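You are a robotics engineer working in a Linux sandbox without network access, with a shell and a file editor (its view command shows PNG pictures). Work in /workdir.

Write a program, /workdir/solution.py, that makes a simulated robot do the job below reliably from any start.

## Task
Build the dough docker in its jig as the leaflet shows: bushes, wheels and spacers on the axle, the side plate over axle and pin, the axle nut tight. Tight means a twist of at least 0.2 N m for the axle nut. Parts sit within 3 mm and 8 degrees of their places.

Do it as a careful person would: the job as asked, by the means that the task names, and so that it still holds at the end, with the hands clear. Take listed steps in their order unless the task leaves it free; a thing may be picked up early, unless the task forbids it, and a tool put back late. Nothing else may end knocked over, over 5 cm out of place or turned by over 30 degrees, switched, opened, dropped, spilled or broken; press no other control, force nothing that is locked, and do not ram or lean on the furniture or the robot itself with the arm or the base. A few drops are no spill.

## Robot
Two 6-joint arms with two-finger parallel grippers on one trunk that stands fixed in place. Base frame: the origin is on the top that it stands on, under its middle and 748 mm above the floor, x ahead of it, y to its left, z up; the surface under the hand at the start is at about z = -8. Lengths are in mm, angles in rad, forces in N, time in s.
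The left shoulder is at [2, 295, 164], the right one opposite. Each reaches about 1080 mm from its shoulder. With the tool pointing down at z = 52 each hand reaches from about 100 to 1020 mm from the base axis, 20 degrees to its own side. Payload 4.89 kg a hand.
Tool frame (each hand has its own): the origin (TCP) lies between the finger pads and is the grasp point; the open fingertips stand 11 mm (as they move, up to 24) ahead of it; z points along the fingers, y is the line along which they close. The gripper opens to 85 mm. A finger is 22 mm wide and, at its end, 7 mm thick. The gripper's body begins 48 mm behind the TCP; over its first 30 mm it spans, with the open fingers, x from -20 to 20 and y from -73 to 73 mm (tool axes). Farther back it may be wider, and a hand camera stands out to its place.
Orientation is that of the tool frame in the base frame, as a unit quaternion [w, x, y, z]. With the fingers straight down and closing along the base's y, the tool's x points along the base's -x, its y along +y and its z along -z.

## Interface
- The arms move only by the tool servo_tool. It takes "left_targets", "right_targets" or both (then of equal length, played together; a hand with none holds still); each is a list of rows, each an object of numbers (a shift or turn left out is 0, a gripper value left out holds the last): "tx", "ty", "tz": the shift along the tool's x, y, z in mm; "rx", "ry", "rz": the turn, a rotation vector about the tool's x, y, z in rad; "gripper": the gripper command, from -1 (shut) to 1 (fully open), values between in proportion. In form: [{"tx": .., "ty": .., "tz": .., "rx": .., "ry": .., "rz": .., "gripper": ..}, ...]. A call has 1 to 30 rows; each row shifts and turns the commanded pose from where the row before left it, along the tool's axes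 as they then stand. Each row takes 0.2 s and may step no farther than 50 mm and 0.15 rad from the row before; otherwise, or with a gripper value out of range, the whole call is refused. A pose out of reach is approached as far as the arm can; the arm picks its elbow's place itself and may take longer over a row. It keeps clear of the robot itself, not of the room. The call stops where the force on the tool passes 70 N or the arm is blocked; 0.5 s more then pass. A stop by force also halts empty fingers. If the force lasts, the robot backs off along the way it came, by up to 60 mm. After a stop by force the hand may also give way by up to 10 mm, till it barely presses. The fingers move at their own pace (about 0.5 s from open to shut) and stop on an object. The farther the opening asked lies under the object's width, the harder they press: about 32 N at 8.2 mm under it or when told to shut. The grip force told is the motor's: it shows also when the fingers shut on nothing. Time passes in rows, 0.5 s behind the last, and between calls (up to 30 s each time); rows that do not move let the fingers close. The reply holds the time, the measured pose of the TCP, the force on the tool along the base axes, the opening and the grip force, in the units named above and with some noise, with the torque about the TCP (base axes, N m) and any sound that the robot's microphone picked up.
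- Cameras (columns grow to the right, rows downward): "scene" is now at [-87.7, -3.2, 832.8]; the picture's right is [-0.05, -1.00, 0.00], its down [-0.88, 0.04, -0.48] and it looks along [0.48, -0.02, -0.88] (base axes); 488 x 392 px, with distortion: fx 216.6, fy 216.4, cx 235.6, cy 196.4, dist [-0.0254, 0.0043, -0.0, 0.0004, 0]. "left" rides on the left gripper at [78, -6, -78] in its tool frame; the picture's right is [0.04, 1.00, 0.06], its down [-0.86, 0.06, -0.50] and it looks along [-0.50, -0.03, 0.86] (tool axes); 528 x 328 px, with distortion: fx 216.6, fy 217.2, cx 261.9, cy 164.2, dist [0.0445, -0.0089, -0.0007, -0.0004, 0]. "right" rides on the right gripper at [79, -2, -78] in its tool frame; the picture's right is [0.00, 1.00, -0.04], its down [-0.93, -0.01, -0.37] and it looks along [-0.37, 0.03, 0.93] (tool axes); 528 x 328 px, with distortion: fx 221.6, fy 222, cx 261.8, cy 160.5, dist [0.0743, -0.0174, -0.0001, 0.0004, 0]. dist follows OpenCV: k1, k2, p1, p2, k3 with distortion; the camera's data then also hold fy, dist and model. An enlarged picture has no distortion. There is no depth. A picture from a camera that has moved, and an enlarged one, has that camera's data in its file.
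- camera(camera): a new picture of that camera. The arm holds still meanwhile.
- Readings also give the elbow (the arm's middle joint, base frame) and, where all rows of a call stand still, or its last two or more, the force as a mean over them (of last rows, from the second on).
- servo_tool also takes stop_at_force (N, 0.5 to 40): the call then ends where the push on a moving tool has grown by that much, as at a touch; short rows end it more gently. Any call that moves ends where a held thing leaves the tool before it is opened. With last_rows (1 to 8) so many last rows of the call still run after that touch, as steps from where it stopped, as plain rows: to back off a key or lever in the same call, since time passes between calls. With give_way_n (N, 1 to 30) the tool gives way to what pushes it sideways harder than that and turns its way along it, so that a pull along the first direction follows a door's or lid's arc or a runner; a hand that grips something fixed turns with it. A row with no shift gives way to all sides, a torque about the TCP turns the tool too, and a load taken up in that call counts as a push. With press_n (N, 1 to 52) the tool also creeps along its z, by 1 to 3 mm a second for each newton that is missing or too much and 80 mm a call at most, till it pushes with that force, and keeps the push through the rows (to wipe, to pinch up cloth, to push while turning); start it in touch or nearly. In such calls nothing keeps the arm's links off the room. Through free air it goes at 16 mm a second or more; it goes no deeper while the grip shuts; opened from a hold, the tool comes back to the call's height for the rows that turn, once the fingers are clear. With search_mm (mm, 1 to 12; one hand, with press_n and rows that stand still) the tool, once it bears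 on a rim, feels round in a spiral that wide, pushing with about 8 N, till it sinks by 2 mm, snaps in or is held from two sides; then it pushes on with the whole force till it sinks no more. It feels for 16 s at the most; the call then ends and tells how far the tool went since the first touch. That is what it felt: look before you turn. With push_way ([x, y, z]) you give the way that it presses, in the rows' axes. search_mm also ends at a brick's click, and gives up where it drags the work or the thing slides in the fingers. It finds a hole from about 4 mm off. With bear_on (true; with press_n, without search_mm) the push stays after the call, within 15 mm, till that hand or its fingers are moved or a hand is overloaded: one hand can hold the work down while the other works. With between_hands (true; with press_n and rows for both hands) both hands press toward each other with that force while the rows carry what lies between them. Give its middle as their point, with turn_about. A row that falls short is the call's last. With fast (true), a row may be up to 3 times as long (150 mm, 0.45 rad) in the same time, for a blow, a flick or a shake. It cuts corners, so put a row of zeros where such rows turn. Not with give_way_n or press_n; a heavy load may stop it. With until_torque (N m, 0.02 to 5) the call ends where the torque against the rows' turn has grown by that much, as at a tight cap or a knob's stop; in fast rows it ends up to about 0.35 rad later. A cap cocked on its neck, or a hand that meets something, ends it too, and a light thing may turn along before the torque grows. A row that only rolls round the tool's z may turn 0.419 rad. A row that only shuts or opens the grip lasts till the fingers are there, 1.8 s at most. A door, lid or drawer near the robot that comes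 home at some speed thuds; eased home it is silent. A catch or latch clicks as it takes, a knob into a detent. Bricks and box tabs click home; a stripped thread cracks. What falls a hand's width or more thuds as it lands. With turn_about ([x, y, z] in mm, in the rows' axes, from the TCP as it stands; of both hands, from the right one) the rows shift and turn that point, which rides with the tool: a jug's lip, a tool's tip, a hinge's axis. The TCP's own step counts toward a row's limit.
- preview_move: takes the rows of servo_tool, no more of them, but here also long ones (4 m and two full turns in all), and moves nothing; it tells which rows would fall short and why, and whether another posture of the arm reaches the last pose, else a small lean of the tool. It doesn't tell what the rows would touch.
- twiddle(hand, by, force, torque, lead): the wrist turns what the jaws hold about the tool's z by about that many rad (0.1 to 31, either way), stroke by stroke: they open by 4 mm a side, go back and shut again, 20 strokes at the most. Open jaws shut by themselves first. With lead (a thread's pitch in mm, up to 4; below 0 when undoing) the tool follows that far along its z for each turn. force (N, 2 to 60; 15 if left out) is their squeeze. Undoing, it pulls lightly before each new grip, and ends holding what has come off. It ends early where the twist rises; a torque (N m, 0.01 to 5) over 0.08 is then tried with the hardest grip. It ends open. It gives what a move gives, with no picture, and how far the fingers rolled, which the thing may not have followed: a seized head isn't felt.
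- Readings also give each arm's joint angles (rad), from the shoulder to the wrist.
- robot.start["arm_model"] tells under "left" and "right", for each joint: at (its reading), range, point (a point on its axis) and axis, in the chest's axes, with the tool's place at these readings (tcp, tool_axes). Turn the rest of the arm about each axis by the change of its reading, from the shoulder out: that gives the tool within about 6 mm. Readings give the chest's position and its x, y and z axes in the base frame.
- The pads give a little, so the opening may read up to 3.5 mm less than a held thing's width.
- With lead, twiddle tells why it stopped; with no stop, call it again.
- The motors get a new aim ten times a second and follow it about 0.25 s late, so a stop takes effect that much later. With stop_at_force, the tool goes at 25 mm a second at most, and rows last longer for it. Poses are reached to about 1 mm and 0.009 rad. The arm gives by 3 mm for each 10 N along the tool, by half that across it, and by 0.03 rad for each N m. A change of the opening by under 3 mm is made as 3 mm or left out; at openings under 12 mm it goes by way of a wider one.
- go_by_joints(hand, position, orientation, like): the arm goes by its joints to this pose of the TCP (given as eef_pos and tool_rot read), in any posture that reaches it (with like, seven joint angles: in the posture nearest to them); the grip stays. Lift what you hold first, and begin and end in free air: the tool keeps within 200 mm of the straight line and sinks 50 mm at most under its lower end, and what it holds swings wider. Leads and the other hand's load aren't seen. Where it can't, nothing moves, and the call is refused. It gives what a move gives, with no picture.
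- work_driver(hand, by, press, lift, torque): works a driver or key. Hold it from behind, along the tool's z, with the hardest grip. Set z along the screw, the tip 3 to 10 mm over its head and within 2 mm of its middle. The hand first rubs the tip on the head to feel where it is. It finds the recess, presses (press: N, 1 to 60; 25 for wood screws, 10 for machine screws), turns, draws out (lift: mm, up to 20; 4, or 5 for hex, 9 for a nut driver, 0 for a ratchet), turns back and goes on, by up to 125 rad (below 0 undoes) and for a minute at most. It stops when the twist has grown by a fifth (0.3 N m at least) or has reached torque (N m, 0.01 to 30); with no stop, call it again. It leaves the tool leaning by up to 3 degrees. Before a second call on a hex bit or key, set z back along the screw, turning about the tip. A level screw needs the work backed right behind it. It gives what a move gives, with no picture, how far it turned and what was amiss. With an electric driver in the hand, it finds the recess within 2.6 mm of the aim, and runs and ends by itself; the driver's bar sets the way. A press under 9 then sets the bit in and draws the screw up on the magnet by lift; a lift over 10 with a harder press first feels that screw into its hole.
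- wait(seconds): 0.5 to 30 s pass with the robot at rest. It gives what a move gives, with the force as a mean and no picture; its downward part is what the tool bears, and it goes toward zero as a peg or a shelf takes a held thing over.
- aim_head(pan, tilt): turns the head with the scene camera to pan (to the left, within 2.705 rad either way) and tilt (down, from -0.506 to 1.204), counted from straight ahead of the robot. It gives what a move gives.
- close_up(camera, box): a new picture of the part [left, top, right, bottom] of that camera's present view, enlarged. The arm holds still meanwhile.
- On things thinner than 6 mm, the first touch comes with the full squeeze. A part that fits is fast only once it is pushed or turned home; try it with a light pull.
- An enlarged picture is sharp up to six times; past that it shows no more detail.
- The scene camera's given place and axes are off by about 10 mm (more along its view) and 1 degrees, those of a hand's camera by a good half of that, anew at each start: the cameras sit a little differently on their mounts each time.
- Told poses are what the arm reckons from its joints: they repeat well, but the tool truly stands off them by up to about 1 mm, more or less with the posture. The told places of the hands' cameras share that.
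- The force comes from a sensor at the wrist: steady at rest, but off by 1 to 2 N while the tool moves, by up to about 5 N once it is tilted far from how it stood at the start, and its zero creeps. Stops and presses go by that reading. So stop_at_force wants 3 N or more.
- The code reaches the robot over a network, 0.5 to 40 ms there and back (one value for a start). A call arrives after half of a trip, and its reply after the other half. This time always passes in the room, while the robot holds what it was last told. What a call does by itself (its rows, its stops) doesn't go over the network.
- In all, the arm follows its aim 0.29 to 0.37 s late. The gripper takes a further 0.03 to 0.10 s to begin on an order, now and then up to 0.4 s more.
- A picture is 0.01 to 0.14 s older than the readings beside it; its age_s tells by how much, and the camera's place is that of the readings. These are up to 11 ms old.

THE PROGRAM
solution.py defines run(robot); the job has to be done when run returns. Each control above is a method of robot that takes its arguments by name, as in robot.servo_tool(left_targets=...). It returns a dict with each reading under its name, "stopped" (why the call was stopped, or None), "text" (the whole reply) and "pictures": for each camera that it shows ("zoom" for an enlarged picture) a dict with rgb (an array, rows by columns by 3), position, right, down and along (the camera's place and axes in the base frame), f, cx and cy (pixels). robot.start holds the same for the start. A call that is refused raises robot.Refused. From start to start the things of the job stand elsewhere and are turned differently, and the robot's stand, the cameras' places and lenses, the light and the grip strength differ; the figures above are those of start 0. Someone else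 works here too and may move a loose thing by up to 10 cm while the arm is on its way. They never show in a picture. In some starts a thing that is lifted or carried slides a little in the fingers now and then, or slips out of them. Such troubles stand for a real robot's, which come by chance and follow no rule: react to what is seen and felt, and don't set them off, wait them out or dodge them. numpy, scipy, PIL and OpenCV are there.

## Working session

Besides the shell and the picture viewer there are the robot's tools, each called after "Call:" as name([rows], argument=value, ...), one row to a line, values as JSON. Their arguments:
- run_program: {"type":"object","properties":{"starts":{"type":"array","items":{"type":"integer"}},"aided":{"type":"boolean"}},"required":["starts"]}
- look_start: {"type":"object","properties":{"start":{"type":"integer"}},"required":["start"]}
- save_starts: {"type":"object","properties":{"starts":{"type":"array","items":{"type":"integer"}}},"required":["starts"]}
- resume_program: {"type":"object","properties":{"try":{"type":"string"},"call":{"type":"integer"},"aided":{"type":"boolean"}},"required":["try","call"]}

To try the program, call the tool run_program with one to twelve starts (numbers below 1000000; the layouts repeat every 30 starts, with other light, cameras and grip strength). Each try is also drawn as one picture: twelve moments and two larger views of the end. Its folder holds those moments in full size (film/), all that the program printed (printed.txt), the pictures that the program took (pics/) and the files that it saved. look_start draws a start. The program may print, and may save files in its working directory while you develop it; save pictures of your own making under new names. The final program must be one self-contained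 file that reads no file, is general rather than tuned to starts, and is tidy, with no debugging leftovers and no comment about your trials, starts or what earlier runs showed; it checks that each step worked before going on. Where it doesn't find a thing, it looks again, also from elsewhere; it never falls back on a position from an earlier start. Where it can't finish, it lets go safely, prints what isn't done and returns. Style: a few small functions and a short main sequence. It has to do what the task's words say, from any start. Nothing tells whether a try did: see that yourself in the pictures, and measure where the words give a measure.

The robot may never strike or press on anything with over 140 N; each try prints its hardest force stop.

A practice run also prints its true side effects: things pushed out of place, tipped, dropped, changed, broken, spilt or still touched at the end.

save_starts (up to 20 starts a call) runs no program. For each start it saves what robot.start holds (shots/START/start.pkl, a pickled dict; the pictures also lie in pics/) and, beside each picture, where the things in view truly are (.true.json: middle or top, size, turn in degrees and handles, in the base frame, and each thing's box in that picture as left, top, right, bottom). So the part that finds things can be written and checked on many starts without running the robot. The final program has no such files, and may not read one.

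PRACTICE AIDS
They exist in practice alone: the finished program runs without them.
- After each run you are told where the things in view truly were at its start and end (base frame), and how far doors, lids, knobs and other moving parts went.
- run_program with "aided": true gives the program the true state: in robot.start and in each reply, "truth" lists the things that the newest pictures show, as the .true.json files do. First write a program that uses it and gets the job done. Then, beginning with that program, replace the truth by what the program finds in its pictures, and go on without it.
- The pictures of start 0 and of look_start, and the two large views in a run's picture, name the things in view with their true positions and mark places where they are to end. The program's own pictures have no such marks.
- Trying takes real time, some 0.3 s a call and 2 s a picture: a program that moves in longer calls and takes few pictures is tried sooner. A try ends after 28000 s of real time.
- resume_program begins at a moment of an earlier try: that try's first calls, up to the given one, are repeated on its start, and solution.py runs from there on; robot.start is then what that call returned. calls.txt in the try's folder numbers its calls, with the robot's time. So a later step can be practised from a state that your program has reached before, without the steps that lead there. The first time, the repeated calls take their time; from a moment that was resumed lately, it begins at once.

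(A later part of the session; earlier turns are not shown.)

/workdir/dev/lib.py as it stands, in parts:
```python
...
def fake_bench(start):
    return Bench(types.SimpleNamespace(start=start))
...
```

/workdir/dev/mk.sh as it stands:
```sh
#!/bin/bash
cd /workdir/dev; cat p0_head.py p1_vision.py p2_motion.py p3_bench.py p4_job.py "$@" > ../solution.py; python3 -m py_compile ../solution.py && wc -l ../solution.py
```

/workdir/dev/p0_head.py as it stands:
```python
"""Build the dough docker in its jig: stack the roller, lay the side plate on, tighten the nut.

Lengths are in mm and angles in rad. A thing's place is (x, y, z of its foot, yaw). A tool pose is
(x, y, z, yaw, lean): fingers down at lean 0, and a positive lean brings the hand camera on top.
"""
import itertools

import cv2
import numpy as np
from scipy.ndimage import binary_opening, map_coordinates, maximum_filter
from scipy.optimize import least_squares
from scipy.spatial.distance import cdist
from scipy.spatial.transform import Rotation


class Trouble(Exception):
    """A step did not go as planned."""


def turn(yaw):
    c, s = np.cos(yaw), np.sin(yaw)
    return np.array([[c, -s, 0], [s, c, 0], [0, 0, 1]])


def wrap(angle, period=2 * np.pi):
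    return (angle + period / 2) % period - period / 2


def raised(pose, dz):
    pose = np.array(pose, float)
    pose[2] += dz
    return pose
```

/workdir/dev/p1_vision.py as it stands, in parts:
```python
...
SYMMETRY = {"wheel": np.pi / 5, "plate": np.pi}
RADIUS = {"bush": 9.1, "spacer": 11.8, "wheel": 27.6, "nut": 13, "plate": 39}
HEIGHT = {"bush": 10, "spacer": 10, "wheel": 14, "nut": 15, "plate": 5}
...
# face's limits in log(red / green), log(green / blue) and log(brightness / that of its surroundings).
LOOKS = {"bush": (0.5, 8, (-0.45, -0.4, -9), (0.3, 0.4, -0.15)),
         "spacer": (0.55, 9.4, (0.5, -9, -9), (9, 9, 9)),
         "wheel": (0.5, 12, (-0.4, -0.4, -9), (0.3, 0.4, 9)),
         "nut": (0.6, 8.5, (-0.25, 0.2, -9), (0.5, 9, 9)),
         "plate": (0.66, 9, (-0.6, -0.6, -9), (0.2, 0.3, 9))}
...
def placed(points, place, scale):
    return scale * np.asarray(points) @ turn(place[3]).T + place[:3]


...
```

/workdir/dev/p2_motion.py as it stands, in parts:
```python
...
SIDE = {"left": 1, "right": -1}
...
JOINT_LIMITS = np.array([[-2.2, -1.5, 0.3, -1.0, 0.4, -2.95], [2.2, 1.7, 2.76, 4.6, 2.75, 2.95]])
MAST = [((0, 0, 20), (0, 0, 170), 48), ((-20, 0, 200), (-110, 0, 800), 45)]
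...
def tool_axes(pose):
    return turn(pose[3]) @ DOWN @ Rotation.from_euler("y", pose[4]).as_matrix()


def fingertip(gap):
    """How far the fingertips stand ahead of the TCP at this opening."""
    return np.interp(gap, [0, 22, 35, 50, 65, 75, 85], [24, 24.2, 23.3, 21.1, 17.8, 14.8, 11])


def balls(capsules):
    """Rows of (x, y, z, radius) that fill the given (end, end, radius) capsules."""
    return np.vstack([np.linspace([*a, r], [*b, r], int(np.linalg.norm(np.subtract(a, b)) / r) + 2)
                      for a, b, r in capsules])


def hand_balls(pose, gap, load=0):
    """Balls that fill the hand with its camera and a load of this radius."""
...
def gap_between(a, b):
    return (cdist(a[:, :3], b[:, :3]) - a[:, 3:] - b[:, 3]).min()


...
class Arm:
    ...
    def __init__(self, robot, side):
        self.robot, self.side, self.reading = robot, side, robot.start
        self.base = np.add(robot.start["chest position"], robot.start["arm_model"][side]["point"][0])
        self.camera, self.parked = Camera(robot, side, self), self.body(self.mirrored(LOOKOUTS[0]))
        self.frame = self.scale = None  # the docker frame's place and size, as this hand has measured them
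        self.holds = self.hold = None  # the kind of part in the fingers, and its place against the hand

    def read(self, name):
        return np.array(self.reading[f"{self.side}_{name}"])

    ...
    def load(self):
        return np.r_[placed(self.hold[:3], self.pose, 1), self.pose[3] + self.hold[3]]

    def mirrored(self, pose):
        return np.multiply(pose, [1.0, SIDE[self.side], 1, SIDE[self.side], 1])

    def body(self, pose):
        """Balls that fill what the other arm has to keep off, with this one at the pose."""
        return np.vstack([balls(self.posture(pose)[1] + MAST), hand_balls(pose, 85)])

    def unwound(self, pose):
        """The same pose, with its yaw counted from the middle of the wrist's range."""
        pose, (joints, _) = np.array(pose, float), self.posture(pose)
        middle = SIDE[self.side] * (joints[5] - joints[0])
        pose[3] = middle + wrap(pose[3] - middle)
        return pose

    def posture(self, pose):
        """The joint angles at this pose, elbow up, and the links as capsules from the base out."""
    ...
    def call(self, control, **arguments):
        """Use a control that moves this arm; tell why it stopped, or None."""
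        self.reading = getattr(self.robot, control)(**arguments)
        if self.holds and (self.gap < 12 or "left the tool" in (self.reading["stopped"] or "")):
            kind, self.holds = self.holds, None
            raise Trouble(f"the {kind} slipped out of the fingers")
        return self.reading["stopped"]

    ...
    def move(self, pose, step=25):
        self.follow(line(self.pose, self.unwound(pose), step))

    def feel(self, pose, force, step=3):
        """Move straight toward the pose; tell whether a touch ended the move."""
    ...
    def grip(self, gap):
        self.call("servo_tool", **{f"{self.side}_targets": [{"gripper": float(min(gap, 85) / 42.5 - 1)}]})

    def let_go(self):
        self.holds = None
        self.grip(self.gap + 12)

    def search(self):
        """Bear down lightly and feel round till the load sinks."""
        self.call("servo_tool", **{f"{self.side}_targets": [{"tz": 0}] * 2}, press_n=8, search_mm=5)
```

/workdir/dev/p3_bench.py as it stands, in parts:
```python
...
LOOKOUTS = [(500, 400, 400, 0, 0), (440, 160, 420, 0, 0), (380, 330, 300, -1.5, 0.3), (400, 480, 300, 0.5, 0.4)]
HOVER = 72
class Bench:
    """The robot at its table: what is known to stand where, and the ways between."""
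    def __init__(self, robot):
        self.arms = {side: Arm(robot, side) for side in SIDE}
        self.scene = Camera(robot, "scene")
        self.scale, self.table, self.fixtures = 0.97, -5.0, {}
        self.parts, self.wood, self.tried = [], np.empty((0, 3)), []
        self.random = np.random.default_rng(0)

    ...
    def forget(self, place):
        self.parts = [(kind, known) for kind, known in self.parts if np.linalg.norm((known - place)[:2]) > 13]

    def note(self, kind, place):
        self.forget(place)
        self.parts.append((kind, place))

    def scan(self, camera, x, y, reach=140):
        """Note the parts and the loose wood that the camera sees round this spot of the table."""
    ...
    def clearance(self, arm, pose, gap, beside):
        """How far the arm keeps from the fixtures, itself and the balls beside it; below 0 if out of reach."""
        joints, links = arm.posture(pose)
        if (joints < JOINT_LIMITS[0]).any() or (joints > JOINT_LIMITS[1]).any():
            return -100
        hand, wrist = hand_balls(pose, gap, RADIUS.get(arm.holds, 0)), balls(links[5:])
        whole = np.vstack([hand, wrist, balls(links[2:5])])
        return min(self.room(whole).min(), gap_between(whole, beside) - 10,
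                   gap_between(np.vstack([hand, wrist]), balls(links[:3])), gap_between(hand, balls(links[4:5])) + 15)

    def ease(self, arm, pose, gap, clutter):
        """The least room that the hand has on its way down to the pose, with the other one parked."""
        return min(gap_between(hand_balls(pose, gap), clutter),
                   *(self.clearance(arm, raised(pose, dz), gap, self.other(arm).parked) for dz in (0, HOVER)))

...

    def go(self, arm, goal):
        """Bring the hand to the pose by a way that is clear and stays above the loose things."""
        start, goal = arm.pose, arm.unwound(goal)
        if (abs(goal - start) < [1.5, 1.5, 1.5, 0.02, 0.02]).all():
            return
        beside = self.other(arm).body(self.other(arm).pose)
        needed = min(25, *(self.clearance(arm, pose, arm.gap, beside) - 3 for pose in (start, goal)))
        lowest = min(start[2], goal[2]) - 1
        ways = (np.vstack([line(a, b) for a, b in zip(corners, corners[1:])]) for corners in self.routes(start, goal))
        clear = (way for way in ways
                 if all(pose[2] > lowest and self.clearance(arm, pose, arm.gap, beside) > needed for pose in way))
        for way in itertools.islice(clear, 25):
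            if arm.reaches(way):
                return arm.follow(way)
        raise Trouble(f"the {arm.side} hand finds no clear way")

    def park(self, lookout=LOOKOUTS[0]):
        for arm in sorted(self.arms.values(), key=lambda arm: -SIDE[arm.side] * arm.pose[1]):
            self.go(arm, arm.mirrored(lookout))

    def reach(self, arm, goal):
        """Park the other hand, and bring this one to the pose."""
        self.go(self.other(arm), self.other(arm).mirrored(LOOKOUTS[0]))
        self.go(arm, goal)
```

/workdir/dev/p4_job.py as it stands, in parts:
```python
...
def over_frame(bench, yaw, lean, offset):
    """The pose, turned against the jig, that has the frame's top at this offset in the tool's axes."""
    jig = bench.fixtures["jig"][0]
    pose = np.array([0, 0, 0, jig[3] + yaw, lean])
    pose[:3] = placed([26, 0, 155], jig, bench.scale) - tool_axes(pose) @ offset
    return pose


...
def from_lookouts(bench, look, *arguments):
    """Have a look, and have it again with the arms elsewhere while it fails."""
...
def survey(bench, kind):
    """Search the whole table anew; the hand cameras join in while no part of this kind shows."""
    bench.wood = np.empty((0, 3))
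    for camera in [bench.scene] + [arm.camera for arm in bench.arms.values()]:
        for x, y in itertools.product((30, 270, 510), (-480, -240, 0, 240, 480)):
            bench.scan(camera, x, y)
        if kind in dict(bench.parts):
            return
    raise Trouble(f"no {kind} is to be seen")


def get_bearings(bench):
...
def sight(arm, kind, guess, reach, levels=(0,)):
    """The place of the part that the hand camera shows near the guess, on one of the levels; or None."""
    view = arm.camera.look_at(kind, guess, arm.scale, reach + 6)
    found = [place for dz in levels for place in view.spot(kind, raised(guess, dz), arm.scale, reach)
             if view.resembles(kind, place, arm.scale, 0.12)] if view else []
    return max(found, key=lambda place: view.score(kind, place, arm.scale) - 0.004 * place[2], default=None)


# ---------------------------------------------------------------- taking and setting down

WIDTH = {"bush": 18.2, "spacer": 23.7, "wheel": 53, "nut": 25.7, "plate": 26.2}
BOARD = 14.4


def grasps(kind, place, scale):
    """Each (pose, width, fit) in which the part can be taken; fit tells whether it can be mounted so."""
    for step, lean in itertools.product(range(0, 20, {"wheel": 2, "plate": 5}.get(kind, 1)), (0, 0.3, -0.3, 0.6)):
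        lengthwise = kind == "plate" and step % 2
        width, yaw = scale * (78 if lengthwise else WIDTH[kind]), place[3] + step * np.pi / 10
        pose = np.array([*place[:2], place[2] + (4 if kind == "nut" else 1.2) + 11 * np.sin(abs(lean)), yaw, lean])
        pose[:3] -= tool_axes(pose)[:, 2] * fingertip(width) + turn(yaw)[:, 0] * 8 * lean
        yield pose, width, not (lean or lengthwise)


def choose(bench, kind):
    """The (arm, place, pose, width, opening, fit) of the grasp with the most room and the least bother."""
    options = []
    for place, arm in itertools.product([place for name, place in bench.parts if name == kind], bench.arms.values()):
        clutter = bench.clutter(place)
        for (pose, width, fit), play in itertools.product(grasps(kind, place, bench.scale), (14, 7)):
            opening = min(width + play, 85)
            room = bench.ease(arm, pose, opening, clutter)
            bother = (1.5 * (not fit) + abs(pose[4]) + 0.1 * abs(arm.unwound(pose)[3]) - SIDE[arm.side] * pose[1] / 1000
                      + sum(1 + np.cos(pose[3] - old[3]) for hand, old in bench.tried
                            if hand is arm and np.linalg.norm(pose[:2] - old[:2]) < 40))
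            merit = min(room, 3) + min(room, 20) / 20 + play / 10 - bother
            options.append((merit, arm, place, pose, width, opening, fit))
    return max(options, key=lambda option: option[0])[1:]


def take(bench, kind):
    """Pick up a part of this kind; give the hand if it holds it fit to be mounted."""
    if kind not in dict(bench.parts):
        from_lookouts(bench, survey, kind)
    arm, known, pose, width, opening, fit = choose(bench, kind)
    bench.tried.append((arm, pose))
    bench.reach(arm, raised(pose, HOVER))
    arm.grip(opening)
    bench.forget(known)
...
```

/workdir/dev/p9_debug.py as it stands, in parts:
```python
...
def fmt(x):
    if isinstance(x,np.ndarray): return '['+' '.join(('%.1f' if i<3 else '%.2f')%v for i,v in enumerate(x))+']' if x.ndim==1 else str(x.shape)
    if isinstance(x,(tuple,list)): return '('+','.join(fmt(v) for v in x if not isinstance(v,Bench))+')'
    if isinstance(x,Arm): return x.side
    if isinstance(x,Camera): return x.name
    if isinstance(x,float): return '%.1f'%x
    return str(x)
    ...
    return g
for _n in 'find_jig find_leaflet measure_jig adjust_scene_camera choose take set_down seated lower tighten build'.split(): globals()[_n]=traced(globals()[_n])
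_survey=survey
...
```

View /workdir/runs/009_start0/film.png

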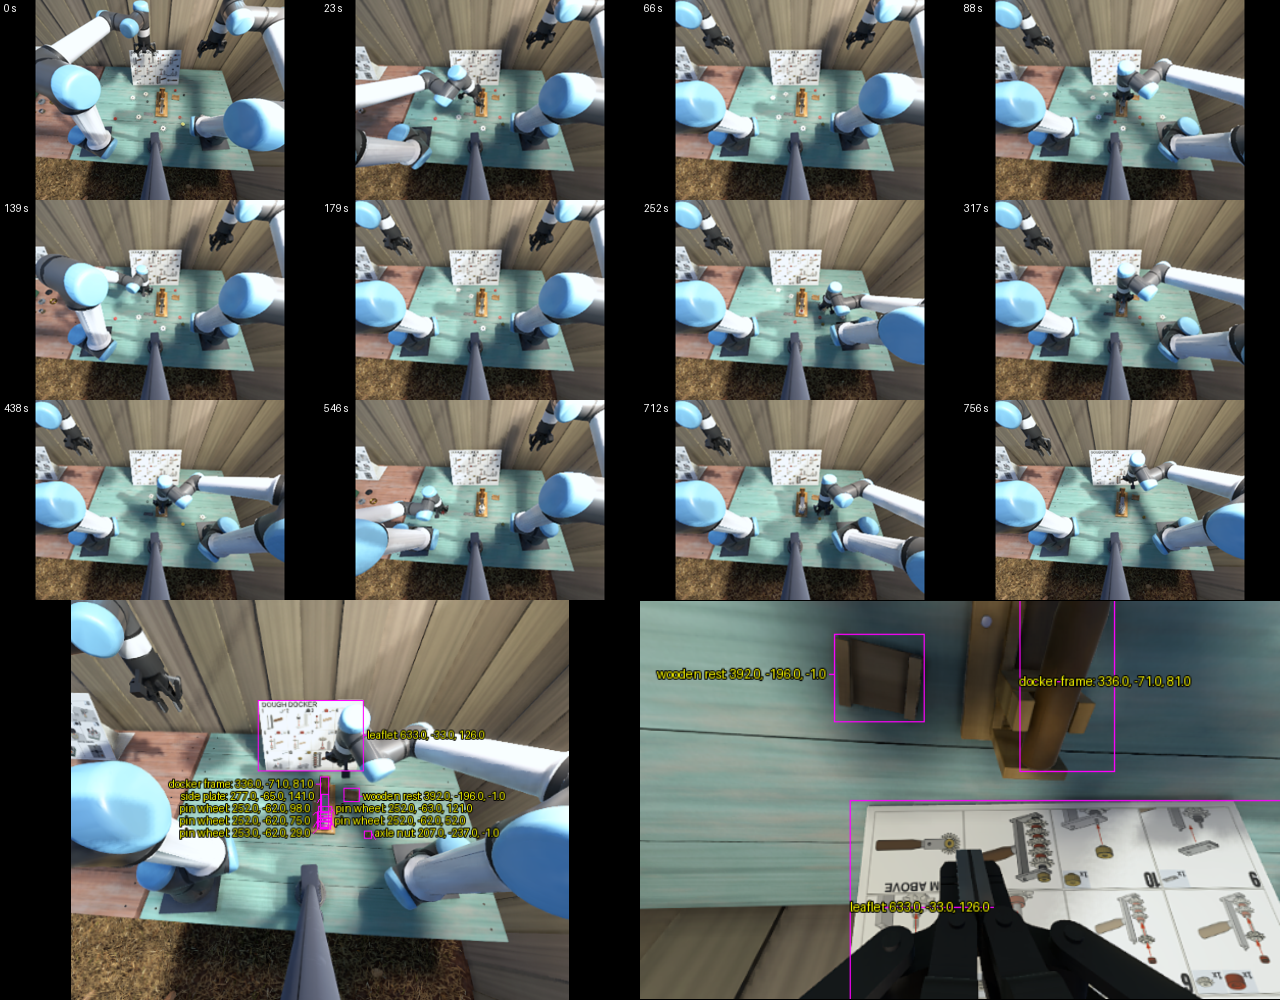

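```bash
cd /workdir; sed -n '520,600p' runs/009_start0/log.txt | cut -c1-220; ls runs/010_start0 runs/010_start0/pics runs/011_start8 runs/011_start8/pics | head -60; ls /tmp/*.png
```

```text
   518 servo r t694 21 {'stop_at_force': 6} [153.9, -218.3, 23.3] F [-0.3, -0.2, -0.2] gap 38.6 0.0  
   519 servo r t695 1  [153.9, -218.3, 23.3] F [-0.4, 0.2, -0.3] gap 25.0 32.1  
   520 servo r t696 3  [153.8, -217.5, 95.5] F [0.4, -0.1, -0.8] gap 25.0 31.7  
< take None cpu 1.0
> set_down (right)
   522 servo l t698 1  [500.1, 399.3, 399.9] F [-0.1, -0.8, -0.6] gap 37.1 0.2  
   524 servo r t699 2  [201.2, -199.8, 94.5] F [0.3, 0.0, -0.9] gap 25.0 31.7  
   525 servo r t704 22 {'stop_at_force': 5} [199.2, -200.1, 31.4] F [0.2, 0.3, -0.3] gap 25.0 31.3  
   526 servo r t707 17 {'stop_at_force': 4} [199.2, -200.1, 23.3] F [0.9, 0.4, 0.2] gap 25.0 31.9 stopped in row 11 (right hand): the force on the tool changed by as much as was asked 
   527 servo r t708 1  [199.1, -200.1, 23.2] F [1.1, 0.3, -0.2] gap 36.7 0.1  
   528 servo r t709 3  [199.6, -200.1, 95.7] F [0.6, 0.3, -0.4] gap 36.7 0.1  
< set_down None cpu 1.2
> take (nut)
> choose (nut)
< choose (right,[194.4 -199.8 -7.0 -0.00],[199.1 -199.8 23.2 -0.00 0.30],24.7,38.7,False) cpu 0.9
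   529 servo r t712 1  [199.7, -200.0, 95.4] F [0.9, 0.1, -0.1] gap 39.8 0.0  
  SIGHT 530 nut [194.4 -199.8 -7.0 -0.00] -> ('[-0.1 0.1 0.0 0.00]', 'score 0.78')
   531 servo r t713 1  [199.0, -200.1, 84.8] F [0.6, 0.2, -0.5] gap 39.8 0.0  
   532 servo r t718 21 {'stop_at_force': 6} [200.1, -199.8, 23.5] F [1.0, -0.2, 0.5] gap 39.8 0.1  
   533 servo r t718 1  [199.9, -199.8, 23.5] F [0.7, -0.7, 0.4] gap 25.0 31.5  
   534 servo r t720 3  [199.0, -199.6, 95.0] F [0.9, 0.3, -0.6] gap 25.0 31.6  
< take None cpu 1.0
> set_down (right)
   535 servo r t726 22 {'stop_at_force': 5} [199.8, -199.5, 30.1] F [0.5, -0.2, 0.1] gap 25.0 31.2  
   536 servo r t728 15 {'stop_at_force': 4} [199.8, -199.4, 23.6] F [0.7, 0.4, 1.1] gap 25.0 31.4 stopped in row 10 (right hand): the force on the tool changed by as much as was asked 
   537 servo r t729 1  [199.7, -199.4, 23.6] F [0.9, 0.2, 0.3] gap 37.4 0.1  
   538 servo r t731 3  [200.2, -200.2, 95.2] F [1.0, 0.0, -0.3] gap 37.4 0.0  
< set_down None cpu 1.1
> take (nut)
> choose (nut)
< choose (right,[194.2 -199.3 -6.9 -0.00],[198.9 -199.3 23.3 3.14 -0.30],24.7,38.7,False) cpu 0.9
   540 servo r t737 25  [198.8, -198.4, 95.4] F [1.0, 0.2, 0.3] gap 37.4 0.0  
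   541 servo r t738 1  [199.2, -198.5, 95.3] F [0.9, 0.1, -0.3] gap 37.4 0.0  
  SIGHT 542 nut [194.2 -199.3 -7.0 -0.00] -> ('[0.2 -0.1 0.0 0.00]', 'score 0.79')
   543 servo r t739 1  [198.6, -199.8, 85.7] F [0.5, -0.2, 0.0] gap 37.4 0.1  
   544 servo r t744 21 {'stop_at_force': 6} [199.7, -199.5, 23.8] F [1.2, 0.3, -0.2] gap 37.4 0.0  
   545 servo r t745 1  [199.7, -199.5, 23.8] F [1.3, 0.6, 0.3] gap 24.6 31.7  
   546 servo r t746 3  [198.4, -199.7, 95.3] F [0.5, -0.3, -0.2] gap 16.8 3.3  
< take None cpu 1.0
> set_down (right)
   548 servo r t748 1  [198.4, -199.7, 95.3] F [0.9, -0.5, -0.6] gap 0.0 26.1 stopped in row 1 (right hand): the held thing left the tool; the commanded pose is now the measured one 
!  set_down Trouble('the nut slipped out of the fingers')
!  build Trouble('the nut slipped out of the fingers')
   550 servo r t753 25  [499.6, -401.2, 400.0] F [0.2, 0.6, 0.7] gap 0.0 25.5  
   552 servo r t756 9  [425.5, -134.4, 182.2] F [-0.7, 0.0, 1.0] gap 0.0 25.5  
FIX {'leaflet': ('[630.0 -33.0 -7.0 -0.04]', np.float64(1.0)), 'jig': ('[251.7 -61.8 -7.0 -0.10]', np.float64(0.961))} [('[251.6 -61.9 -7.9 -0.10]', np.float64(0.9619287496452347), '[-3.4 -3.9 5.7 0.68 0.42 -0.16]'), ('[
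runs/010_start0:
calls.txt
d6.pkl
film
film.png
pics
printed.txt
solution.py

runs/010_start0/pics:
000_left.json
000_left.png
000_right.json
000_right.png
000_scene.json
000_scene.png

runs/011_start8:
calls.txt
film
film.png
log.txt
pics
printed.txt
solution.py

runs/011_start8/pics:
000_left.json
000_left.png
000_right.json
000_right.png
000_scene.json
000_scene.png
/tmp/m.png
/tmp/m1.png
/tmp/m2.png
```

```bash
cd /workdir; ls -la /tmp/m*.png; ls runs/002_start0/pics runs/003_start0/pics | head -40; cat dev/lib.py dev/sv.py; tail -5 runs/009_start0/calls.txt; cat runs/009_start0/printed.txt
```

```text
-rw-r--r-- 1 agent agent  647202 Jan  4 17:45 /tmp/m.png
-rw-r--r-- 1 agent agent 2055788 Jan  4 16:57 /tmp/m1.png
-rw-r--r-- 1 agent agent  932708 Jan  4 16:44 /tmp/m2.png
runs/002_start0/pics:
000_left.json
000_left.png
000_right.json
000_right.png
000_scene.json
000_scene.png
001_zoom.json
001_zoom.png
002_zoom.json
002_zoom.png
003_zoom.json
003_zoom.png
004_zoom.json
004_zoom.png
005_zoom.json
005_zoom.png
006_zoom.json
006_zoom.png
007_zoom.json
007_zoom.png
008_zoom.json
008_zoom.png
009_zoom.json
009_zoom.png
010_zoom.json
010_zoom.png
011_zoom.json
011_zoom.png
012_zoom.json
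012_zoom.png

runs/003_start0/pics:
000_left.json
000_left.png
000_right.json
000_right.png
000_scene.json
000_scene.png
015_right.json
import sys,glob,pickle,time,os
src=''.join(open(f'/workdir/dev/{f}.py').read() for f in ('p0_head','p1_vision','p2_motion','p3_bench','p4_job'))
exec(compile(src,'sol','exec'))
np.set_printoptions(precision=2,suppress=True,linewidth=170)
from PIL import Image,ImageDraw
def load5():
    D={}
    for f in sorted(glob.glob('/workdir/runs/00[78]*/d5.pkl')):
        D[int(f.split('start')[1].split('/')[0])]=pickle.load(open(f,'rb'))
    return dict(sorted(D.items()))
def sheet(ims,cols=3,scale=1,out='/tmp/m.png',labels=None):
    ims=[Image.fromarray(np.uint8(i)) for i in ims]
    W=max(i.width for i in ims);H=max(i.height for i in ims)
    m=Image.new('RGB',(W*cols,H*((len(ims)+cols-1)//cols))); d=ImageDraw.Draw(m)
    for i,im in enumerate(ims):
        m.paste(im,((i%cols)*W,(i//cols)*H))
        if labels: d.text(((i%cols)*W+3,(i//cols)*H+3),str(labels[i]),fill=(255,255,0))
    if scale!=1: m=m.resize((int(m.width*scale),int(m.height*scale)),Image.LANCZOS)
    m.save(out)
def draw(im,v,kind,place,scale,col=(0,255,0)):
    for s in v.project(placed(edges(kind,place,scale,v.eye),place,scale)):
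        if np.abs(s).max()<5000: cv2.line(im,tuple(np.int32(s[0]*16)),tuple(np.int32(s[1]*16)),col,1,cv2.LINE_AA,4)
import types
def fake_bench(start):
    return Bench(types.SimpleNamespace(start=start))
def setpose(arm,pose):
    arm.reading={arm.side+'_eef_pos':np.array(pose[:3],float),arm.side+'_tool_rot':np.roll(Rotation.from_matrix(tool_axes(pose)).as_quat(),1),arm.side+'_finger_gap':85,arm.side+'_grasp_force':0}
# sv.py RUN [filter-expr] : sheet of sightings
exec(open('/workdir/dev/lib.py').read())
run=sorted(glob.glob('/workdir/runs/'+sys.argv[1]))[-1]
d=pickle.load(open(run+'/dbg.pkl','rb')); ims=[];lab=[]
for s in d['sights']:
    if len(sys.argv)>2 and not eval(sys.argv[2],dict(s)): continue
    v=View(d['pics'][s['n']],s['mount']); im=v.rgb.copy()
    pl=s['guess'] if s['found'] is None else s['found']
    if len(sys.argv)<6: draw(im,v,s['kind'],pl,s['scale'],(255,0,0) if s['found'] is None else (0,255,0))
    ims.append(im); lab.append('%d %s %s %.2f'%(s['call'],s['side'],s['kind'],v.score(s['kind'],pl,s['scale'])))
sheet(ims,int(sys.argv[3]) if len(sys.argv)>3 else 5,float(sys.argv[4]) if len(sys.argv)>4 else 0.6,labels=lab)
553 756.0 s close_up
554 756.1 s close_up
555 756.1 s close_up
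556 756.1 s close_up
557 756.2 s close_up
step 2: the fingers missed the wheel
step 2: the wheel slipped out of the fingers
step 4: the wheel is no longer where it was
step 4: the wheel sits askew in the fingers
step 7: the left hand finds no clear way
step 11: the bush is no longer where it was
Stopped: the nut slipped out of the fingers. Not fitted: nut.
real 633 s, 557 calls, 154 pics
```

```bash
cd /workdir; ls shots | sort -n | tr '\n' ' '; echo; python3 - <<'E'
import json,glob,collections
c=collections.defaultdict(list)
for f in sorted(glob.glob('shots/*/pics/*scene*.true.json')):
    t=json.load(open(f))
    s=f.split('/')[1]
    if s=='0': print(json.dumps(t)[:1500])
    for o in (t if isinstance(t,list) else t.get('things',[])):
        if o['name'] in('axle nut',): print(s,o.get('size'),o.get('middle'),o.get('turn'),{k:v for k,v in o.items() if k not in('name','size','middle','turn','box')})
E
```

```text
0 1 2 3 4 5 6 7 8 9 10 11 
{"time_s": 0.0, "things": [{"name": "end bush", "centre": [414.0, -274.0, -3.0], "size": [18.0, 17.0, 10.0], "yaw": -53.0, "tilt": 0, "foot_top_z": [-8.0, 2.0]}, {"name": "pin wheel", "centre": [125.0, -65.0, -1.0], "size": [53.0, 51.0, 14.0], "yaw": -32.0, "tilt": 0, "foot_top_z": [-8.0, 6.0], "box": [243, 245, 257, 258]}, {"name": "spacer ring", "centre": [178.0, -6.0, -3.0], "size": [23.0, 22.0, 10.0], "yaw": -53.0, "tilt": 0, "foot_top_z": [-8.0, 2.0], "box": [231, 236, 237, 243]}, {"name": "pin wheel", "centre": [408.0, 178.0, -1.0], "size": [53.0, 51.0, 14.0], "yaw": 2.0, "tilt": 0, "foot_top_z": [-8.0, 6.0], "box": [185, 186, 196, 196]}, {"name": "spacer ring", "centre": [222.0, 307.0, -3.0], "size": [23.0, 22.0, 10.0], "yaw": 155.0, "tilt": 0, "foot_top_z": [-8.0, 2.0], "box": [153, 230, 159, 236]}, {"name": "spacer ring",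 "centre": [206.0, -205.0, -3.0], "size": [23.0, 22.0, 10.0], "yaw": -18.0, "tilt": 0, "foot_top_z": [-8.0, 2.0], "box": [280, 227, 286, 233]}, {"name": "pin wheel", "centre": [225.0, 121.0, -1.0], "size": [53.0, 51.0, 14.0], "yaw": 129.0, "tilt": 0, "foot_top_z": [-8.0, 6.0], "box": [195, 224, 209, 235]}, {"name": "spacer ring", "centre": [467.0, -203.0, -3.0], "size": [23.0, 22.0, 10.0], "yaw": -11.0, "tilt": 0, "foot_top_z": [-8.0, 2.0]}, {"name": "pin wheel", "centre": [439.0, 64.0, -1.0], "size": [53.0, 51.0, 14.0], "yaw": 104.0, "tilt": 0, "foot_top_z": [-8.0, 6.0], "box": [211, 179, 222, 190]}, {"name": "end bush", "centre": [364.0, 50.0, -3.0
0 [25.0, 24.0, 14.0] None None {'centre': [149.0, -218.0, -1.0], 'yaw': -153.0, 'tilt': 0, 'foot_top_z': [-8.0, 7.0]}
1 [25.0, 24.0, 14.0] None None {'centre': [233.0, -293.0, 5.0], 'yaw': 6.0, 'tilt': 0, 'foot_top_z': [-2.0, 12.0]}
10 [25.0, 23.0, 14.0] None None {'centre': [301.0, -178.0, 7.0], 'yaw': 30.0, 'tilt': 0, 'foot_top_z': [0.0, 14.0]}
11 [26.0, 24.0, 15.0] None None {'centre': [328.0, -167.0, 3.0], 'yaw': 111.0, 'tilt': 0, 'foot_top_z': [-5.0, 10.0]}
2 [25.0, 24.0, 14.0] None None {'centre': [326.0, -307.0, 3.0], 'yaw': -81.0, 'tilt': 0, 'foot_top_z': [-5.0, 10.0]}
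3 [26.0, 24.0, 15.0] None None {'centre': [205.0, -136.0, 3.0], 'yaw': 159.0, 'tilt': 0, 'foot_top_z': [-4.0, 10.0]}
4 [25.0, 24.0, 15.0] None None {'centre': [204.0, -120.0, 5.0], 'yaw': -37.0, 'tilt': 0, 'foot_top_z': [-2.0, 13.0]}
5 [26.0, 25.0, 15.0] None None {'centre': [70.0, -125.0, 2.0], 'yaw': -101.0, 'tilt': 0, 'foot_top_z': [-5.0, 10.0]}
6 [25.0, 23.0, 14.0] None None {'centre': [211.0, 223.0, -1.0], 'yaw': -163.0, 'tilt': 0, 'foot_top_z': [-8.0, 6.0]}
7 [26.0, 25.0, 15.0] None None {'centre': [365.0, -250.0, 7.0], 'yaw': 119.0, 'tilt': 0, 'foot_top_z': [0.0, 15.0]}
9 [25.0, 24.0, 14.0] None None {'centre': [475.0, -199.0, 4.0], 'yaw': -139.0, 'tilt': 0, 'foot_top_z': [-3.0, 11.0]}
```

```bash
cd /workdir; sed -n '260,312p' runs/009_start0/log.txt | cut -c1-260 | uniq | head -40; cat dev/e7.py | head -70; cat runs/011_start8/printed.txt | head -30; echo; cat runs/010_start0/printed.txt | head; cat dev/e6.py | head -60
```

```text
> build (6)
> take (spacer)
> choose (spacer)
< choose (left,[205.9 -205.9 -7.0 0.00],[205.9 -205.9 18.4 2.83 0.00],22.8,36.8,True) cpu 0.4
   preview left hand would fall short: row 15, 16 (row 15: the arm would meet the other arm; short by 21.0 mm and 0.0 rad; no clear posture reaches the last pose from here; it does with the tool turned by [-0.24
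   preview left hand would fall short: row 16, 17 (row 16: the arm would meet the other arm; short by 22.0 mm and 0.0 rad; no clear posture reaches the last pose from here; it does with the tool turned by [-0.24
   preview left hand would fall short: row 18, 19 (row 18: the arm would meet the other arm; short by 17.0 mm and 0.0 rad; no clear posture reaches the last pose from here; it does with the tool turned by [-0.24
   preview left hand would fall short: row 19, 20 (row 19: the arm would meet the other arm; short by 17.0 mm and 0.0 rad; no clear posture reaches the last pose from here; it does with the tool turned by [-0.24
   preview left hand would fall short: row 15 (row 15: the arm would meet the other arm; short by 42.0 mm and 0.087 rad; no clear posture reaches the last pose from here; it does with the tool turned by [-0.244,
   preview left hand would fall short: row 16 (row 16: the arm would meet the other arm; short by 35.0 mm and 0.122 rad; no clear posture reaches the last pose from here; it does with the tool turned by [-0.244,
   preview left hand would fall short: row 15 (row 15: the arm would meet the other arm; short by 6.0 mm and 0.0 rad; no clear posture reaches the last pose from here; it does with the tool turned by [-0.244, 0.
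   preview left hand would fall short: row 29 (row 29: the arm would meet the other arm; short by 9.0 mm and 0.017 rad; no clear posture reaches the last pose from here; it does with the tool turned by [-0.244, 
   preview left hand would fall short: row 29 (row 29: the arm would meet the other arm; short by 9.0 mm and 0.0 rad; no clear posture reaches the last pose from here; it does with the tool turned by [-0.244, 0.
   preview left hand would fall short: row 15 (row 15: the arm would meet the other arm; short by 12.0 mm and 0.017 rad; no clear posture reaches the last pose from here; it does with the tool turned by [-0.244,
   preview left hand would fall short: row 15 (row 15: the arm would meet the other arm; short by 28.0 mm and 0.035 rad; no clear posture reaches the last pose from here; it does with the tool turned by [-0.244,
   preview left hand would fall short: row 28 (row 28: the arm would meet the other arm; short by 8.0 mm and 0.017 rad; no clear posture reaches the last pose from here; it does with the tool turned by [-0.244, 
   preview left hand would fall short: row 15 (row 15: the arm would meet the other arm; short by 8.0 mm and 0.0 rad; no clear posture reaches the last pose from here; it does with the tool turned by [-0.244, 0.
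   preview left hand would fall short: row 16 (row 16: the arm would meet the other arm; short by 16.0 mm and 0.017 rad; no clear posture reaches the last pose from here; it does with the tool turned by [-0.244,
   preview left hand would fall short: row 28, 29 (row 28: the arm would meet the other arm; short by 23.0 mm and 0.017 rad; no clear posture reaches the last pose from here; it does with the tool turned by [-0.
   preview left hand would fall short: row 15 (row 15: the arm would meet the other arm; short by 12.0 mm and 0.017 rad; no clear posture reaches the last pose from here; it does with the tool turned by [-0.244,
   preview left hand would fall short: row 16 (row 16: the arm would meet the other arm; short by 7.0 mm and 0.035 rad; no clear posture reaches the last pose from here; it does with the tool turned by [-0.244, 
   preview left hand would fall short: row 15 (row 15: the arm would meet the other arm; short by 80.0 mm and 0.14 rad; no clear posture reaches the last pose from here; it does with the tool turned by [-0.244, 
   preview left hand would fall short: row 16 (row 16: the arm would meet the other arm; short by 6.0 mm and 0.052 rad; no clear posture reaches the last pose from here; it does with the tool turned by [-0.244, 
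   preview left hand would fall short: row 15 (row 15: the arm would meet the other arm; short by 6.0 mm and 0.0 rad; no clear posture reaches the last pose from here; it does with the tool turned by [-0.244, 0.
   preview left hand would fall short: row 16 (row 16: the arm would meet the other arm; short by 43.0 mm and 0.07 rad; no clear posture reaches the last pose from here; it does with the tool turned by [-0.244, 
   preview left hand would fall short: row 29 (row 29: the arm would meet the other arm; short by 15.0 mm and 0.052 rad; no clear posture reaches the last pose from here; it does with the tool turned by [-0.244,
   preview left hand would fall short: row 15 (row 15: the arm would meet the other arm; short by 44.0 mm and 0.087 rad; no clear posture reaches the last pose from here; it does with the tool turned by [-0.244,
   preview left hand would fall short: row 29 (row 29: the arm would meet the other arm; short by 13.0 mm and 0.07 rad; no clear posture reaches the last pose from here; it does with the tool turned by [-0.244, 
   preview left hand would fall short: row 16 (row 16: the arm would meet the other arm; short by 20.0 mm and 0.087 rad; no clear posture reaches the last pose from here; it does with the tool turned by [-0.244,
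!  take Trouble('the left hand finds no clear way')
> take (spacer)
> choose (spacer)
< choose (right,[205.9 -205.9 -7.0 0.00],[210.6 -205.9 20.5 0.00 0.30],22.8,36.8,False) cpu 0.4
   303 servo l t384 15  [499.3, 400.2, 400.2] F [0.1, -1.1, -0.4] gap 62.8 0.0  
   305 servo r t387 12  [210.4, -207.7, 89.8] F [0.7, 0.5, -0.7] gap 34.3 0.0  
   306 servo r t388 1  [211.6, -207.6, 89.8] F [0.4, 0.7, -0.7] gap 37.1 0.1  
  SIGHT 307 spacer [205.9 -205.9 -7.0 0.00] -> ('[0.3 0.7 0.0 0.00]', 'score 0.94')
   308 servo r t389 1  [210.8, -205.6, 82.3] F [0.3, 0.0, -0.5] gap 37.1 0.1  
   309 servo r t394 21 {'stop_at_force': 6} [211.4, -205.5, 20.9] F [0.2, 0.2, -0.2] gap 37.1 0.1  
   310 servo r t395 1  [211.4, -205.5, 20.8] F [0.3, 0.5, 0.0] gap 23.0 31.1  
np.set_printoptions(precision=1,suppress=True,linewidth=200,sign=' ')
def run(robot):
    b=Bench(robot); b.park(); rng=np.random.default_rng(1)
    arm=b.arms['right']; T=np.array([252,-62,230,-0.1,0.]); f=open('log.txt','w')
    def err(t): return str((arm.pose-t)[:3])
    for mode in range(4):
      for i in range(5):
        b.go(arm,T+[rng.uniform(-30,90),rng.uniform(-90,90),40,rng.uniform(-1,1),0]); b.go(arm,raised(T,25)); o=[err(raised(T,25))]
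        if mode==0:
            for k in range(3): arm.call('servo_tool',right_targets=[{'tz':0}]*3); o.append(err(raised(T,25)))
            arm.feel(raised(T,-20),8,2); o.append(err(raised(T,-20)))
        if mode==1:
            for z in (8,0,-6,-12,-18): arm.feel(raised(T,z),8,1.5); o.append(err(raised(T,z)))
        if mode==2:
            for z in (8,0,-6,-12,-18): arm.move(raised(T,z),3); o.append(err(raised(T,z)))
        if mode==3:
            for z in (8,5,2,-1,-4): arm.follow([raised(T,z)]*4); o.append(err(raised(T,z)))
        print(mode,*o,Rotation.from_matrix(tool_axes(T).T@arm.axes).as_rotvec()*1000,file=f,flush=True)

292
import pickle,re
def run(robot):
    b=Bench(robot); b.park(); out=[]; rng=np.random.default_rng(1)
    arm=b.arms['left']; b.go(arm,np.array([380,60,200,0,0.]))
    for i in range(700):
        if i%2: goal=np.array([rng.uniform(-30,330),rng.uniform(0,560),20,rng.uniform(-3,3),rng.choice([0,0,.3,-.3,.6,.9])])
        else: goal=np.array([rng.uniform(0,400),rng.uniform(-450,100),20,rng.uniform(-3,3),rng.choice([0,0,0,.3,-.3,.6])])
        goal=arm.unwound(goal)
        if b.ease(arm,goal,85,b.clutter())<-15: continue
        way=np.vstack([np.linspace(arm.pose,raised(goal,72),27)[1:],np.linspace(raised(goal,72),goal,5)[1:]])
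        try: out.append((way,robot.preview_move(**arm.rows(way))['text']))
        except robot.Refused as e: print(e)
    pickle.dump((out,robot.start),open('d6.pkl','wb'))
    print(len(out))
```

```bash
cd /workdir; cat > /tmp/t.py <<'E'
exec(open('/workdir/dev/lib.py').read())
import re,collections
out,start=pickle.load(open('runs/010_start0/d6.pkl','rb'))
b=fake_bench(start); arm=b.arms['left']; oth=b.arms['right']
po=oth.mirrored(LOOKOUTS[0]); other=np.vstack([balls(oth.posture(po)[1]),hand_balls(po,85)])
def terms(pose):
    joints,links=arm.posture(pose)
    hand,wrist=hand_balls(pose,85),balls(links[5:]); whole=np.vstack([hand,wrist,balls(links[2:5])])
    lim=min((joints-JOINT_LIMITS[0]).min(),(JOINT_LIMITS[1]-joints).min())
    return [gap_between(whole,other),gap_between(whole,balls(MAST)),gap_between(np.vstack([hand,wrist]),balls(links[:3])),gap_between(hand,balls(links[4:5])),lim*100]
R=collections.defaultdict(list)
for way,t in out:
    T=np.array([terms(p) for p in way])
    m=re.search(r'\(row (\d+): ([^;]*);',t)
    if m: R[m.group(2)].append(T[int(m.group(1))-1])
    else: R['ok'].append(T.min(0))
for k,v in R.items():
    v=np.array(v); print(k,len(v))
    if k=='ok': print(np.sort(v,0)[:6])
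    else: print(v[:14])
E
python3 /tmp/t.py
```

```text
ok 281
[[ -3.03 -26.75   5.71  15.73   0.01]
 [ -2.31 -15.92  11.63  16.14   0.17]
 [ 10.56   0.47  13.17  39.68   0.29]
 [ 13.79   0.76  13.97  41.62   0.54]
 [ 14.51   0.76  27.51  41.66   0.65]
 [ 14.61   1.45  31.51  43.04   0.78]]
the arm would meet the other arm 7
[[  7.29  16.71 275.22  77.64  89.02]
 [ -7.57  10.25 292.02  73.83  22.51]
 [ 10.92  57.37 292.02  74.15  92.25]
 [ -4.37 108.97 289.29  75.51  32.29]
 [ 18.72  64.   292.02  76.1  106.14]
 [ 12.8   50.77 292.02  77.64  97.64]
 [  5.05  38.99 292.02  77.64  92.68]]
the arm would meet the robot's body 4
[[329.87  66.91  23.37  74.77  27.55]
 [384.23 164.1   21.38  76.42  25.08]
 [269.02  91.12  42.95  45.71   3.58]
 [325.31 125.81   2.61  76.66  15.04]]
```

```bash
cd /workdir/dev; python3 - <<'E'
import re
def sub(f,a,b):
    s=open(f).read(); assert s.count(a)==1,(f,a,s.count(a)); open(f,'w').write(s.replace(a,b))
sub('p0_head.py','import itertools\n','import itertools\nfrom collections import namedtuple\n')
sub('p1_vision.py','"bush": (0.5, 8,','"bush": (0.57, 8,')
sub('p1_vision.py','"nut": (0.6, 8.5,','"nut": (0.7, 8.5,')
sub('p2_motion.py','''        return np.vstack([balls(self.posture(pose)[1] + MAST), hand_balls(pose, 85)])''',
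'''        arm = np.vstack([balls(self.posture(pose)[1]), hand_balls(pose, 85)])
        return np.vstack([arm + [0, 0, 0, 32], balls(MAST)])''')
sub('p2_motion.py','''        self.holds = self.hold = None  # the kind of part in the fingers, and its place against the hand
''','''        self.holds = self.hold = None  # the kind of part in the fingers; its place against the hand, and the lean
''')
sub('p2_motion.py','press_n=8, search_mm=5)','press_n=8, search_mm=3)')
sub('p3_bench.py','''        return min(self.room(whole).min(), gap_between(whole, beside) - 10,
                   gap_between(np.vstack([hand, wrist]), balls(links[:3])), gap_between(hand, balls(links[4:5])) + 15)''',
'''        return min(self.room(whole).min(), gap_between(whole, beside), gap_between(hand, balls(links[4:5])) + 15,
                   gap_between(np.vstack([hand, wrist]), balls(links[:3])) - 25)''')
sub('p3_bench.py','''        self.parts, self.wood, self.tried = [], np.empty((0, 3)), []
''','''        self.parts, self.wood, self.surveyed, self.tried = [], np.empty((0, 3)), False, []
''')
sub('p3_bench.py','''        if (abs(goal - start) < [1.5, 1.5, 1.5, 0.02, 0.02]).all():''','''        if (abs(goal - start) < [3, 3, 3, 0.03, 0.03]).all():''')
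sub('p3_bench.py','''    def go(self, arm, goal):
        """Bring the hand to the pose by a way that is clear and stays above the loose things."""
''','''    def rise(self, arm):
        """Draw the hand straight up if it is down among the things."""
        pose = arm.pose
        while pose[2] < self.table + HOVER or self.room(hand_balls(pose, arm.gap, RADIUS.get(arm.holds, 0))).min() < -3:
            pose = raised(pose, 15)
        if pose[2] > arm.pose[2]:
            arm.move(raised(pose, 10))

    def go(self, arm, goal):
        """Bring the hand to the pose by a way that is clear and stays above the loose things."""
        self.rise(arm)
''')
s=open('p4_job.py').read()
head=s[:s.index('# ---------------------------------------------------------------- taking')]
head=head.replace('''        if kind in dict(bench.parts):
            return
''','''        if kind in dict(bench.parts):
            bench.surveyed = True
            return
''')
open('p4_job.py','w').write(head+'''# ---------------------------------------------------------------- taking and setting down

WIDTH = {"bush": 18.2, "spacer": 23.7, "wheel": 53, "nut": 25.7, "plate": 26.2}
BOARD = 14.4

# A grasp is fit if the part can be mounted as it is held; otherwise it only serves to lay it elsewhere.
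Grasp = namedtuple("Grasp", "arm place pose width opening fit")


def grasps(arm, kind, place):
    """All the ways in which this hand might take the part."""
    steps = range(0, 20, {"wheel": 2, "plate": 5}.get(kind, 1))
    for step, lean, play in itertools.product(steps, (0, 0.3, -0.3, 0.6), (14, 7)):
        lengthwise = kind == "plate" and step % 2
        width, yaw = arm.scale * (78 if lengthwise else WIDTH[kind]), place[3] + step * np.pi / 10
        pose = np.array([*place[:2], place[2] + (4 if kind == "nut" else 1.2) + 11 * np.sin(abs(lean)), yaw, lean])
        pose[:3] -= tool_axes(pose)[:, 2] * fingertip(width) + turn(yaw)[:, 0] * 8 * lean
        yield Grasp(arm, place, arm.unwound(pose), width, min(width + play, 85), not (lean or lengthwise))


def choose(bench, kind):
    """The grasp with the most room and the least bother; one like those already tried counts less."""
    def merit(grasp, clutter):
        arm, place, pose, width, opening, fit = grasp
        room = bench.ease(arm, pose, opening, clutter)
        bother = 1.5 * (not fit) + abs(pose[4]) + 0.1 * abs(pose[3]) - SIDE[arm.side] * pose[1] / 1000
        bother += sum(0.5 + (old.arm is arm) * (1 + np.cos(pose[3] - old.pose[3])) / 2
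                      for old in bench.tried if np.linalg.norm((place - old.place)[:2]) < 20)
        return min(room, 3) + min(room, 20) / 20 + (opening - width) / 10 - bother

    parts = [(place, bench.clutter(place)) for name, place in bench.parts if name == kind]
    return max(((grasp, clutter) for place, clutter in parts for arm in bench.arms.values()
                for grasp in grasps(arm, kind, place)), key=lambda option: merit(*option))[0]


def approach(bench, kind):
    """Bring an open hand over a part of this kind; give the grasp as a close look corrects it."""
    if not bench.surveyed or kind not in dict(bench.parts):
        from_lookouts(bench, survey, kind)
    for _ in range(3):
        grasp = choose(bench, kind)
        arm, known = grasp.arm, grasp.place
        bench.tried.append(grasp)
        bench.reach(arm, raised(grasp.pose, HOVER))
        arm.grip(grasp.opening)
        bench.forget(known)
        place = sight(arm, kind, np.r_[known[:2], arm.frame[2], known[3]], 20, (0, BOARD * arm.scale))
        if place is None:
            break
        bench.note(kind, place)
        shift = np.r_[(place - known)[:3], wrap(place[3] - known[3], SYMMETRY.get(kind, 1e-6)), 0]
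        if np.linalg.norm(shift * [1, 1, 1, 40, 0]) < 6:
            return grasp._replace(place=place, pose=grasp.pose + shift)
        bench.tried.pop()
    bench.scan(arm.camera, *known[:2])
    raise Trouble(f"the {kind} is not where it was seen")


def take(bench, kind, grasp):
    """Feel down to the part, shut the fingers on it and lift it."""
    arm, place, pose = grasp[:3]
    arm.move(raised(pose, HOVER - 10))
    if arm.feel(pose, 6):
        arm.move(raised(arm.pose, 3))
    if arm.pose[2] > pose[2] + 6:
        arm.move(raised(pose, HOVER))
        bench.scan(arm.camera, *place[:2], 80)
        raise Trouble(f"something is in the way at the {kind}")
    arm.grip(0)
    bench.forget(place)
    if abs(arm.gap - grasp.width) > 3:
        arm.grip(grasp.opening)
        raise Trouble(f"the fingers missed the {kind}")
    arm.holds, arm.hold = kind, np.r_[(place - arm.pose[:4])[:3] @ turn(pose[3]), place[3] - pose[3], pose[4]]
    arm.hold[1] = 0
    arm.move(raised(pose, HOVER))


def free_spot(bench, arm):
    """The pose that lays what the hand holds on the table where it is easy to take again."""
    clutter, options = bench.clutter(), []
    for x, y, yaw in itertools.product(range(200, 500, 25), range(-300, 301, 25), (arm.pose[3], 0)):
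        ball = np.array([[x, y, bench.table, RADIUS[arm.holds]]])
        free = min(bench.room(ball)[0] - 30, gap_between(ball, clutter), np.hypot(x, abs(y) - abs(arm.base[1])) - 300)
        if free > 5:
            poses = [np.array([x, y, arm.frame[2] - arm.hold[2], yaw, lean]) for lean in (arm.hold[4], 0)]
            room = min(15, *(bench.ease(arm, pose, arm.gap + 12, clutter) for pose in poses))
            options.append((min(free, 40) + 3 * room - np.linalg.norm((poses[0] - arm.pose)[:2]) / 20, poses[0]))
    return max(options, key=lambda option: option[0])[1]


def empty_hands(bench):
    """Lay down whatever the hands still hold."""
    for arm in bench.arms.values():
        if arm.holds:
            pose = free_spot(bench, arm)
            bench.reach(arm, raised(pose, HOVER))
            if not arm.feel(raised(pose, 6), 5):
                arm.feel(raised(pose, -8), 4, 1)
            bench.note(arm.holds, arm.load)
            arm.let_go()
            arm.move(raised(pose, HOVER))


# ---------------------------------------------------------------- building

STEPS = ["bush"] + ["wheel", "spacer"] * 4 + ["wheel", "bush", "plate", "nut"]
FIRST_SEAT, SHOULDER, AXLE_TIP = 21.3, 151.8, 167.5
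STAGGER, PALM, PITCH, TORQUE = np.pi / 20, 42, 1.0, 0.35


def seat(arm, step):
    """Where this step's part belongs, as this hand sees the frame. The wheels' pins are staggered."""
    kind = STEPS[step]
    stacked = FIRST_SEAT + sum(HEIGHT[under] for under in STEPS[:step])
    foot = {"plate": (26, 0, SHOULDER), "nut": (0, 0, SHOULDER + HEIGHT["plate"])}.get(kind, (0, 0, stacked))
    stagger = (STAGGER if step % 4 == 3 else -STAGGER) if kind == "wheel" else 0
    return np.r_[placed(foot, arm.frame, arm.scale), arm.frame[3] + stagger]


def seated(bench, arm, step):
    """Whether this step's part shows in its place, from one side or another."""
    for yaw in (0, 0.7, -0.7):
        bench.reach(arm, over_frame(bench, yaw, -0.25, (-30, 0, 65)))
        place = sight(arm, STEPS[step], seat(arm, step), 8)
        if place is not None and np.linalg.norm((place - seat(arm, step))[:2]) < 3:
            return True
    return False


def line_up(bench, arm, goal):
    """Bring the held part over the axle and look how it sits; give the pose that puts it at the goal."""
    kind, pose = arm.holds, np.r_[goal[:2], goal[2] - arm.hold[2], goal[3], 0]
    headroom = arm.frame[2] + arm.scale * AXLE_TIP - goal[2]
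    bench.reach(arm, raised(pose, headroom + 25))
    place = sight(arm, kind, arm.load, 12)
    if place is None or np.linalg.norm((place - arm.load)[:2]) > 1.8 + 0.2 * len(bench.tried):
        raise Trouble(f"the {kind} has slid in the fingers")
    twist = wrap(goal[3] - place[3], SYMMETRY.get(kind, 1e-6))
    pose[:2], pose[3] = (goal[:3] + turn(twist) @ (arm.pose[:3] - place[:3]))[:2], arm.pose[3] + twist
    arm.move(raised(pose, headroom + 6))
    return pose


def lower(arm, pose, enough):
    """Feel the held part down toward the pose, till it is no more than this much above it."""
    aim, first = pose[:2], raised(pose, max(enough - 6, -2))
    for attempt in range(6):
        arm.feel(np.r_[aim, first[2:]], 9, 1.5)
        if arm.pose[2] < pose[2] + enough:
            return
        if attempt > 1:
            arm.search()
        aim = arm.pose[:2]
    raise Trouble(f"the {arm.holds} does not go on")


def tighten(arm, pose):
    arm.holds = None
    for _ in range(6):
        stop = arm.call("twiddle", hand=arm.side, by=20, lead=PITCH, torque=TORQUE)
        if stop and "torque asked" in stop:
            return
    raise Trouble("the nut does not get tight")


def mount(bench, arm, step):
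    """Put the held part on the axle and let go of it."""
    kind, goal = STEPS[step], seat(arm, step)
    pose, headroom = line_up(bench, arm, goal), arm.frame[2] + arm.scale * AXLE_TIP - goal[2]
    lower(arm, pose, headroom - {"nut": 1.5, "plate": 11}.get(kind, 20))
    if kind == "nut":
        tighten(arm, pose)
    else:
        arm.feel(raised(pose, max(-2, headroom + arm.hold[2] - PALM)), 6)
    arm.let_go()
    arm.move(raised(arm.pose, pose[2] + headroom + 25 - arm.pose[2]))


def build(bench, step):
    """Do one step of the leaflet, anew as long as its part doesn't show in its place."""
    bench.tried, arm = [], None
    for _ in range(16):
        try:
            if arm and not arm.holds and seated(bench, arm, step):
                return
            arm = None
            empty_hands(bench)
            grasp = approach(bench, STEPS[step])
            take(bench, STEPS[step], grasp)
            if grasp.fit:
                arm = grasp.arm
                mount(bench, arm, step)
        except Trouble as trouble:
            print(f"step {step + 1}: {trouble}")
            bench.surveyed = any(hand.holds for hand in bench.arms.values())
    raise Trouble(f"the {STEPS[step]} could not be fitted")


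def run(robot):
    bench, done = Bench(robot), 0
    try:
        get_bearings(bench)
        for step in range(len(STEPS)):
            build(bench, step)
            done += 1
    except (Trouble, robot.Refused) as trouble:
        print(f"Stopped: {trouble}. Not fitted: {', '.join(STEPS[done:])}.")
    try:
        empty_hands(bench)
        bench.park()
    except (Trouble, robot.Refused) as trouble:
        print(f"The hands are not parked: {trouble}.")
''')
sub('p9_debug.py','choose take set_down seated lower tighten build','approach take free_spot seated line_up lower tighten build')
sub('p9_debug.py',"    if isinstance(x,(tuple,list)):","    if isinstance(x,(tuple,list)):")
E
./mk.sh p9_debug.py
```

```text
985 ../solution.py
```

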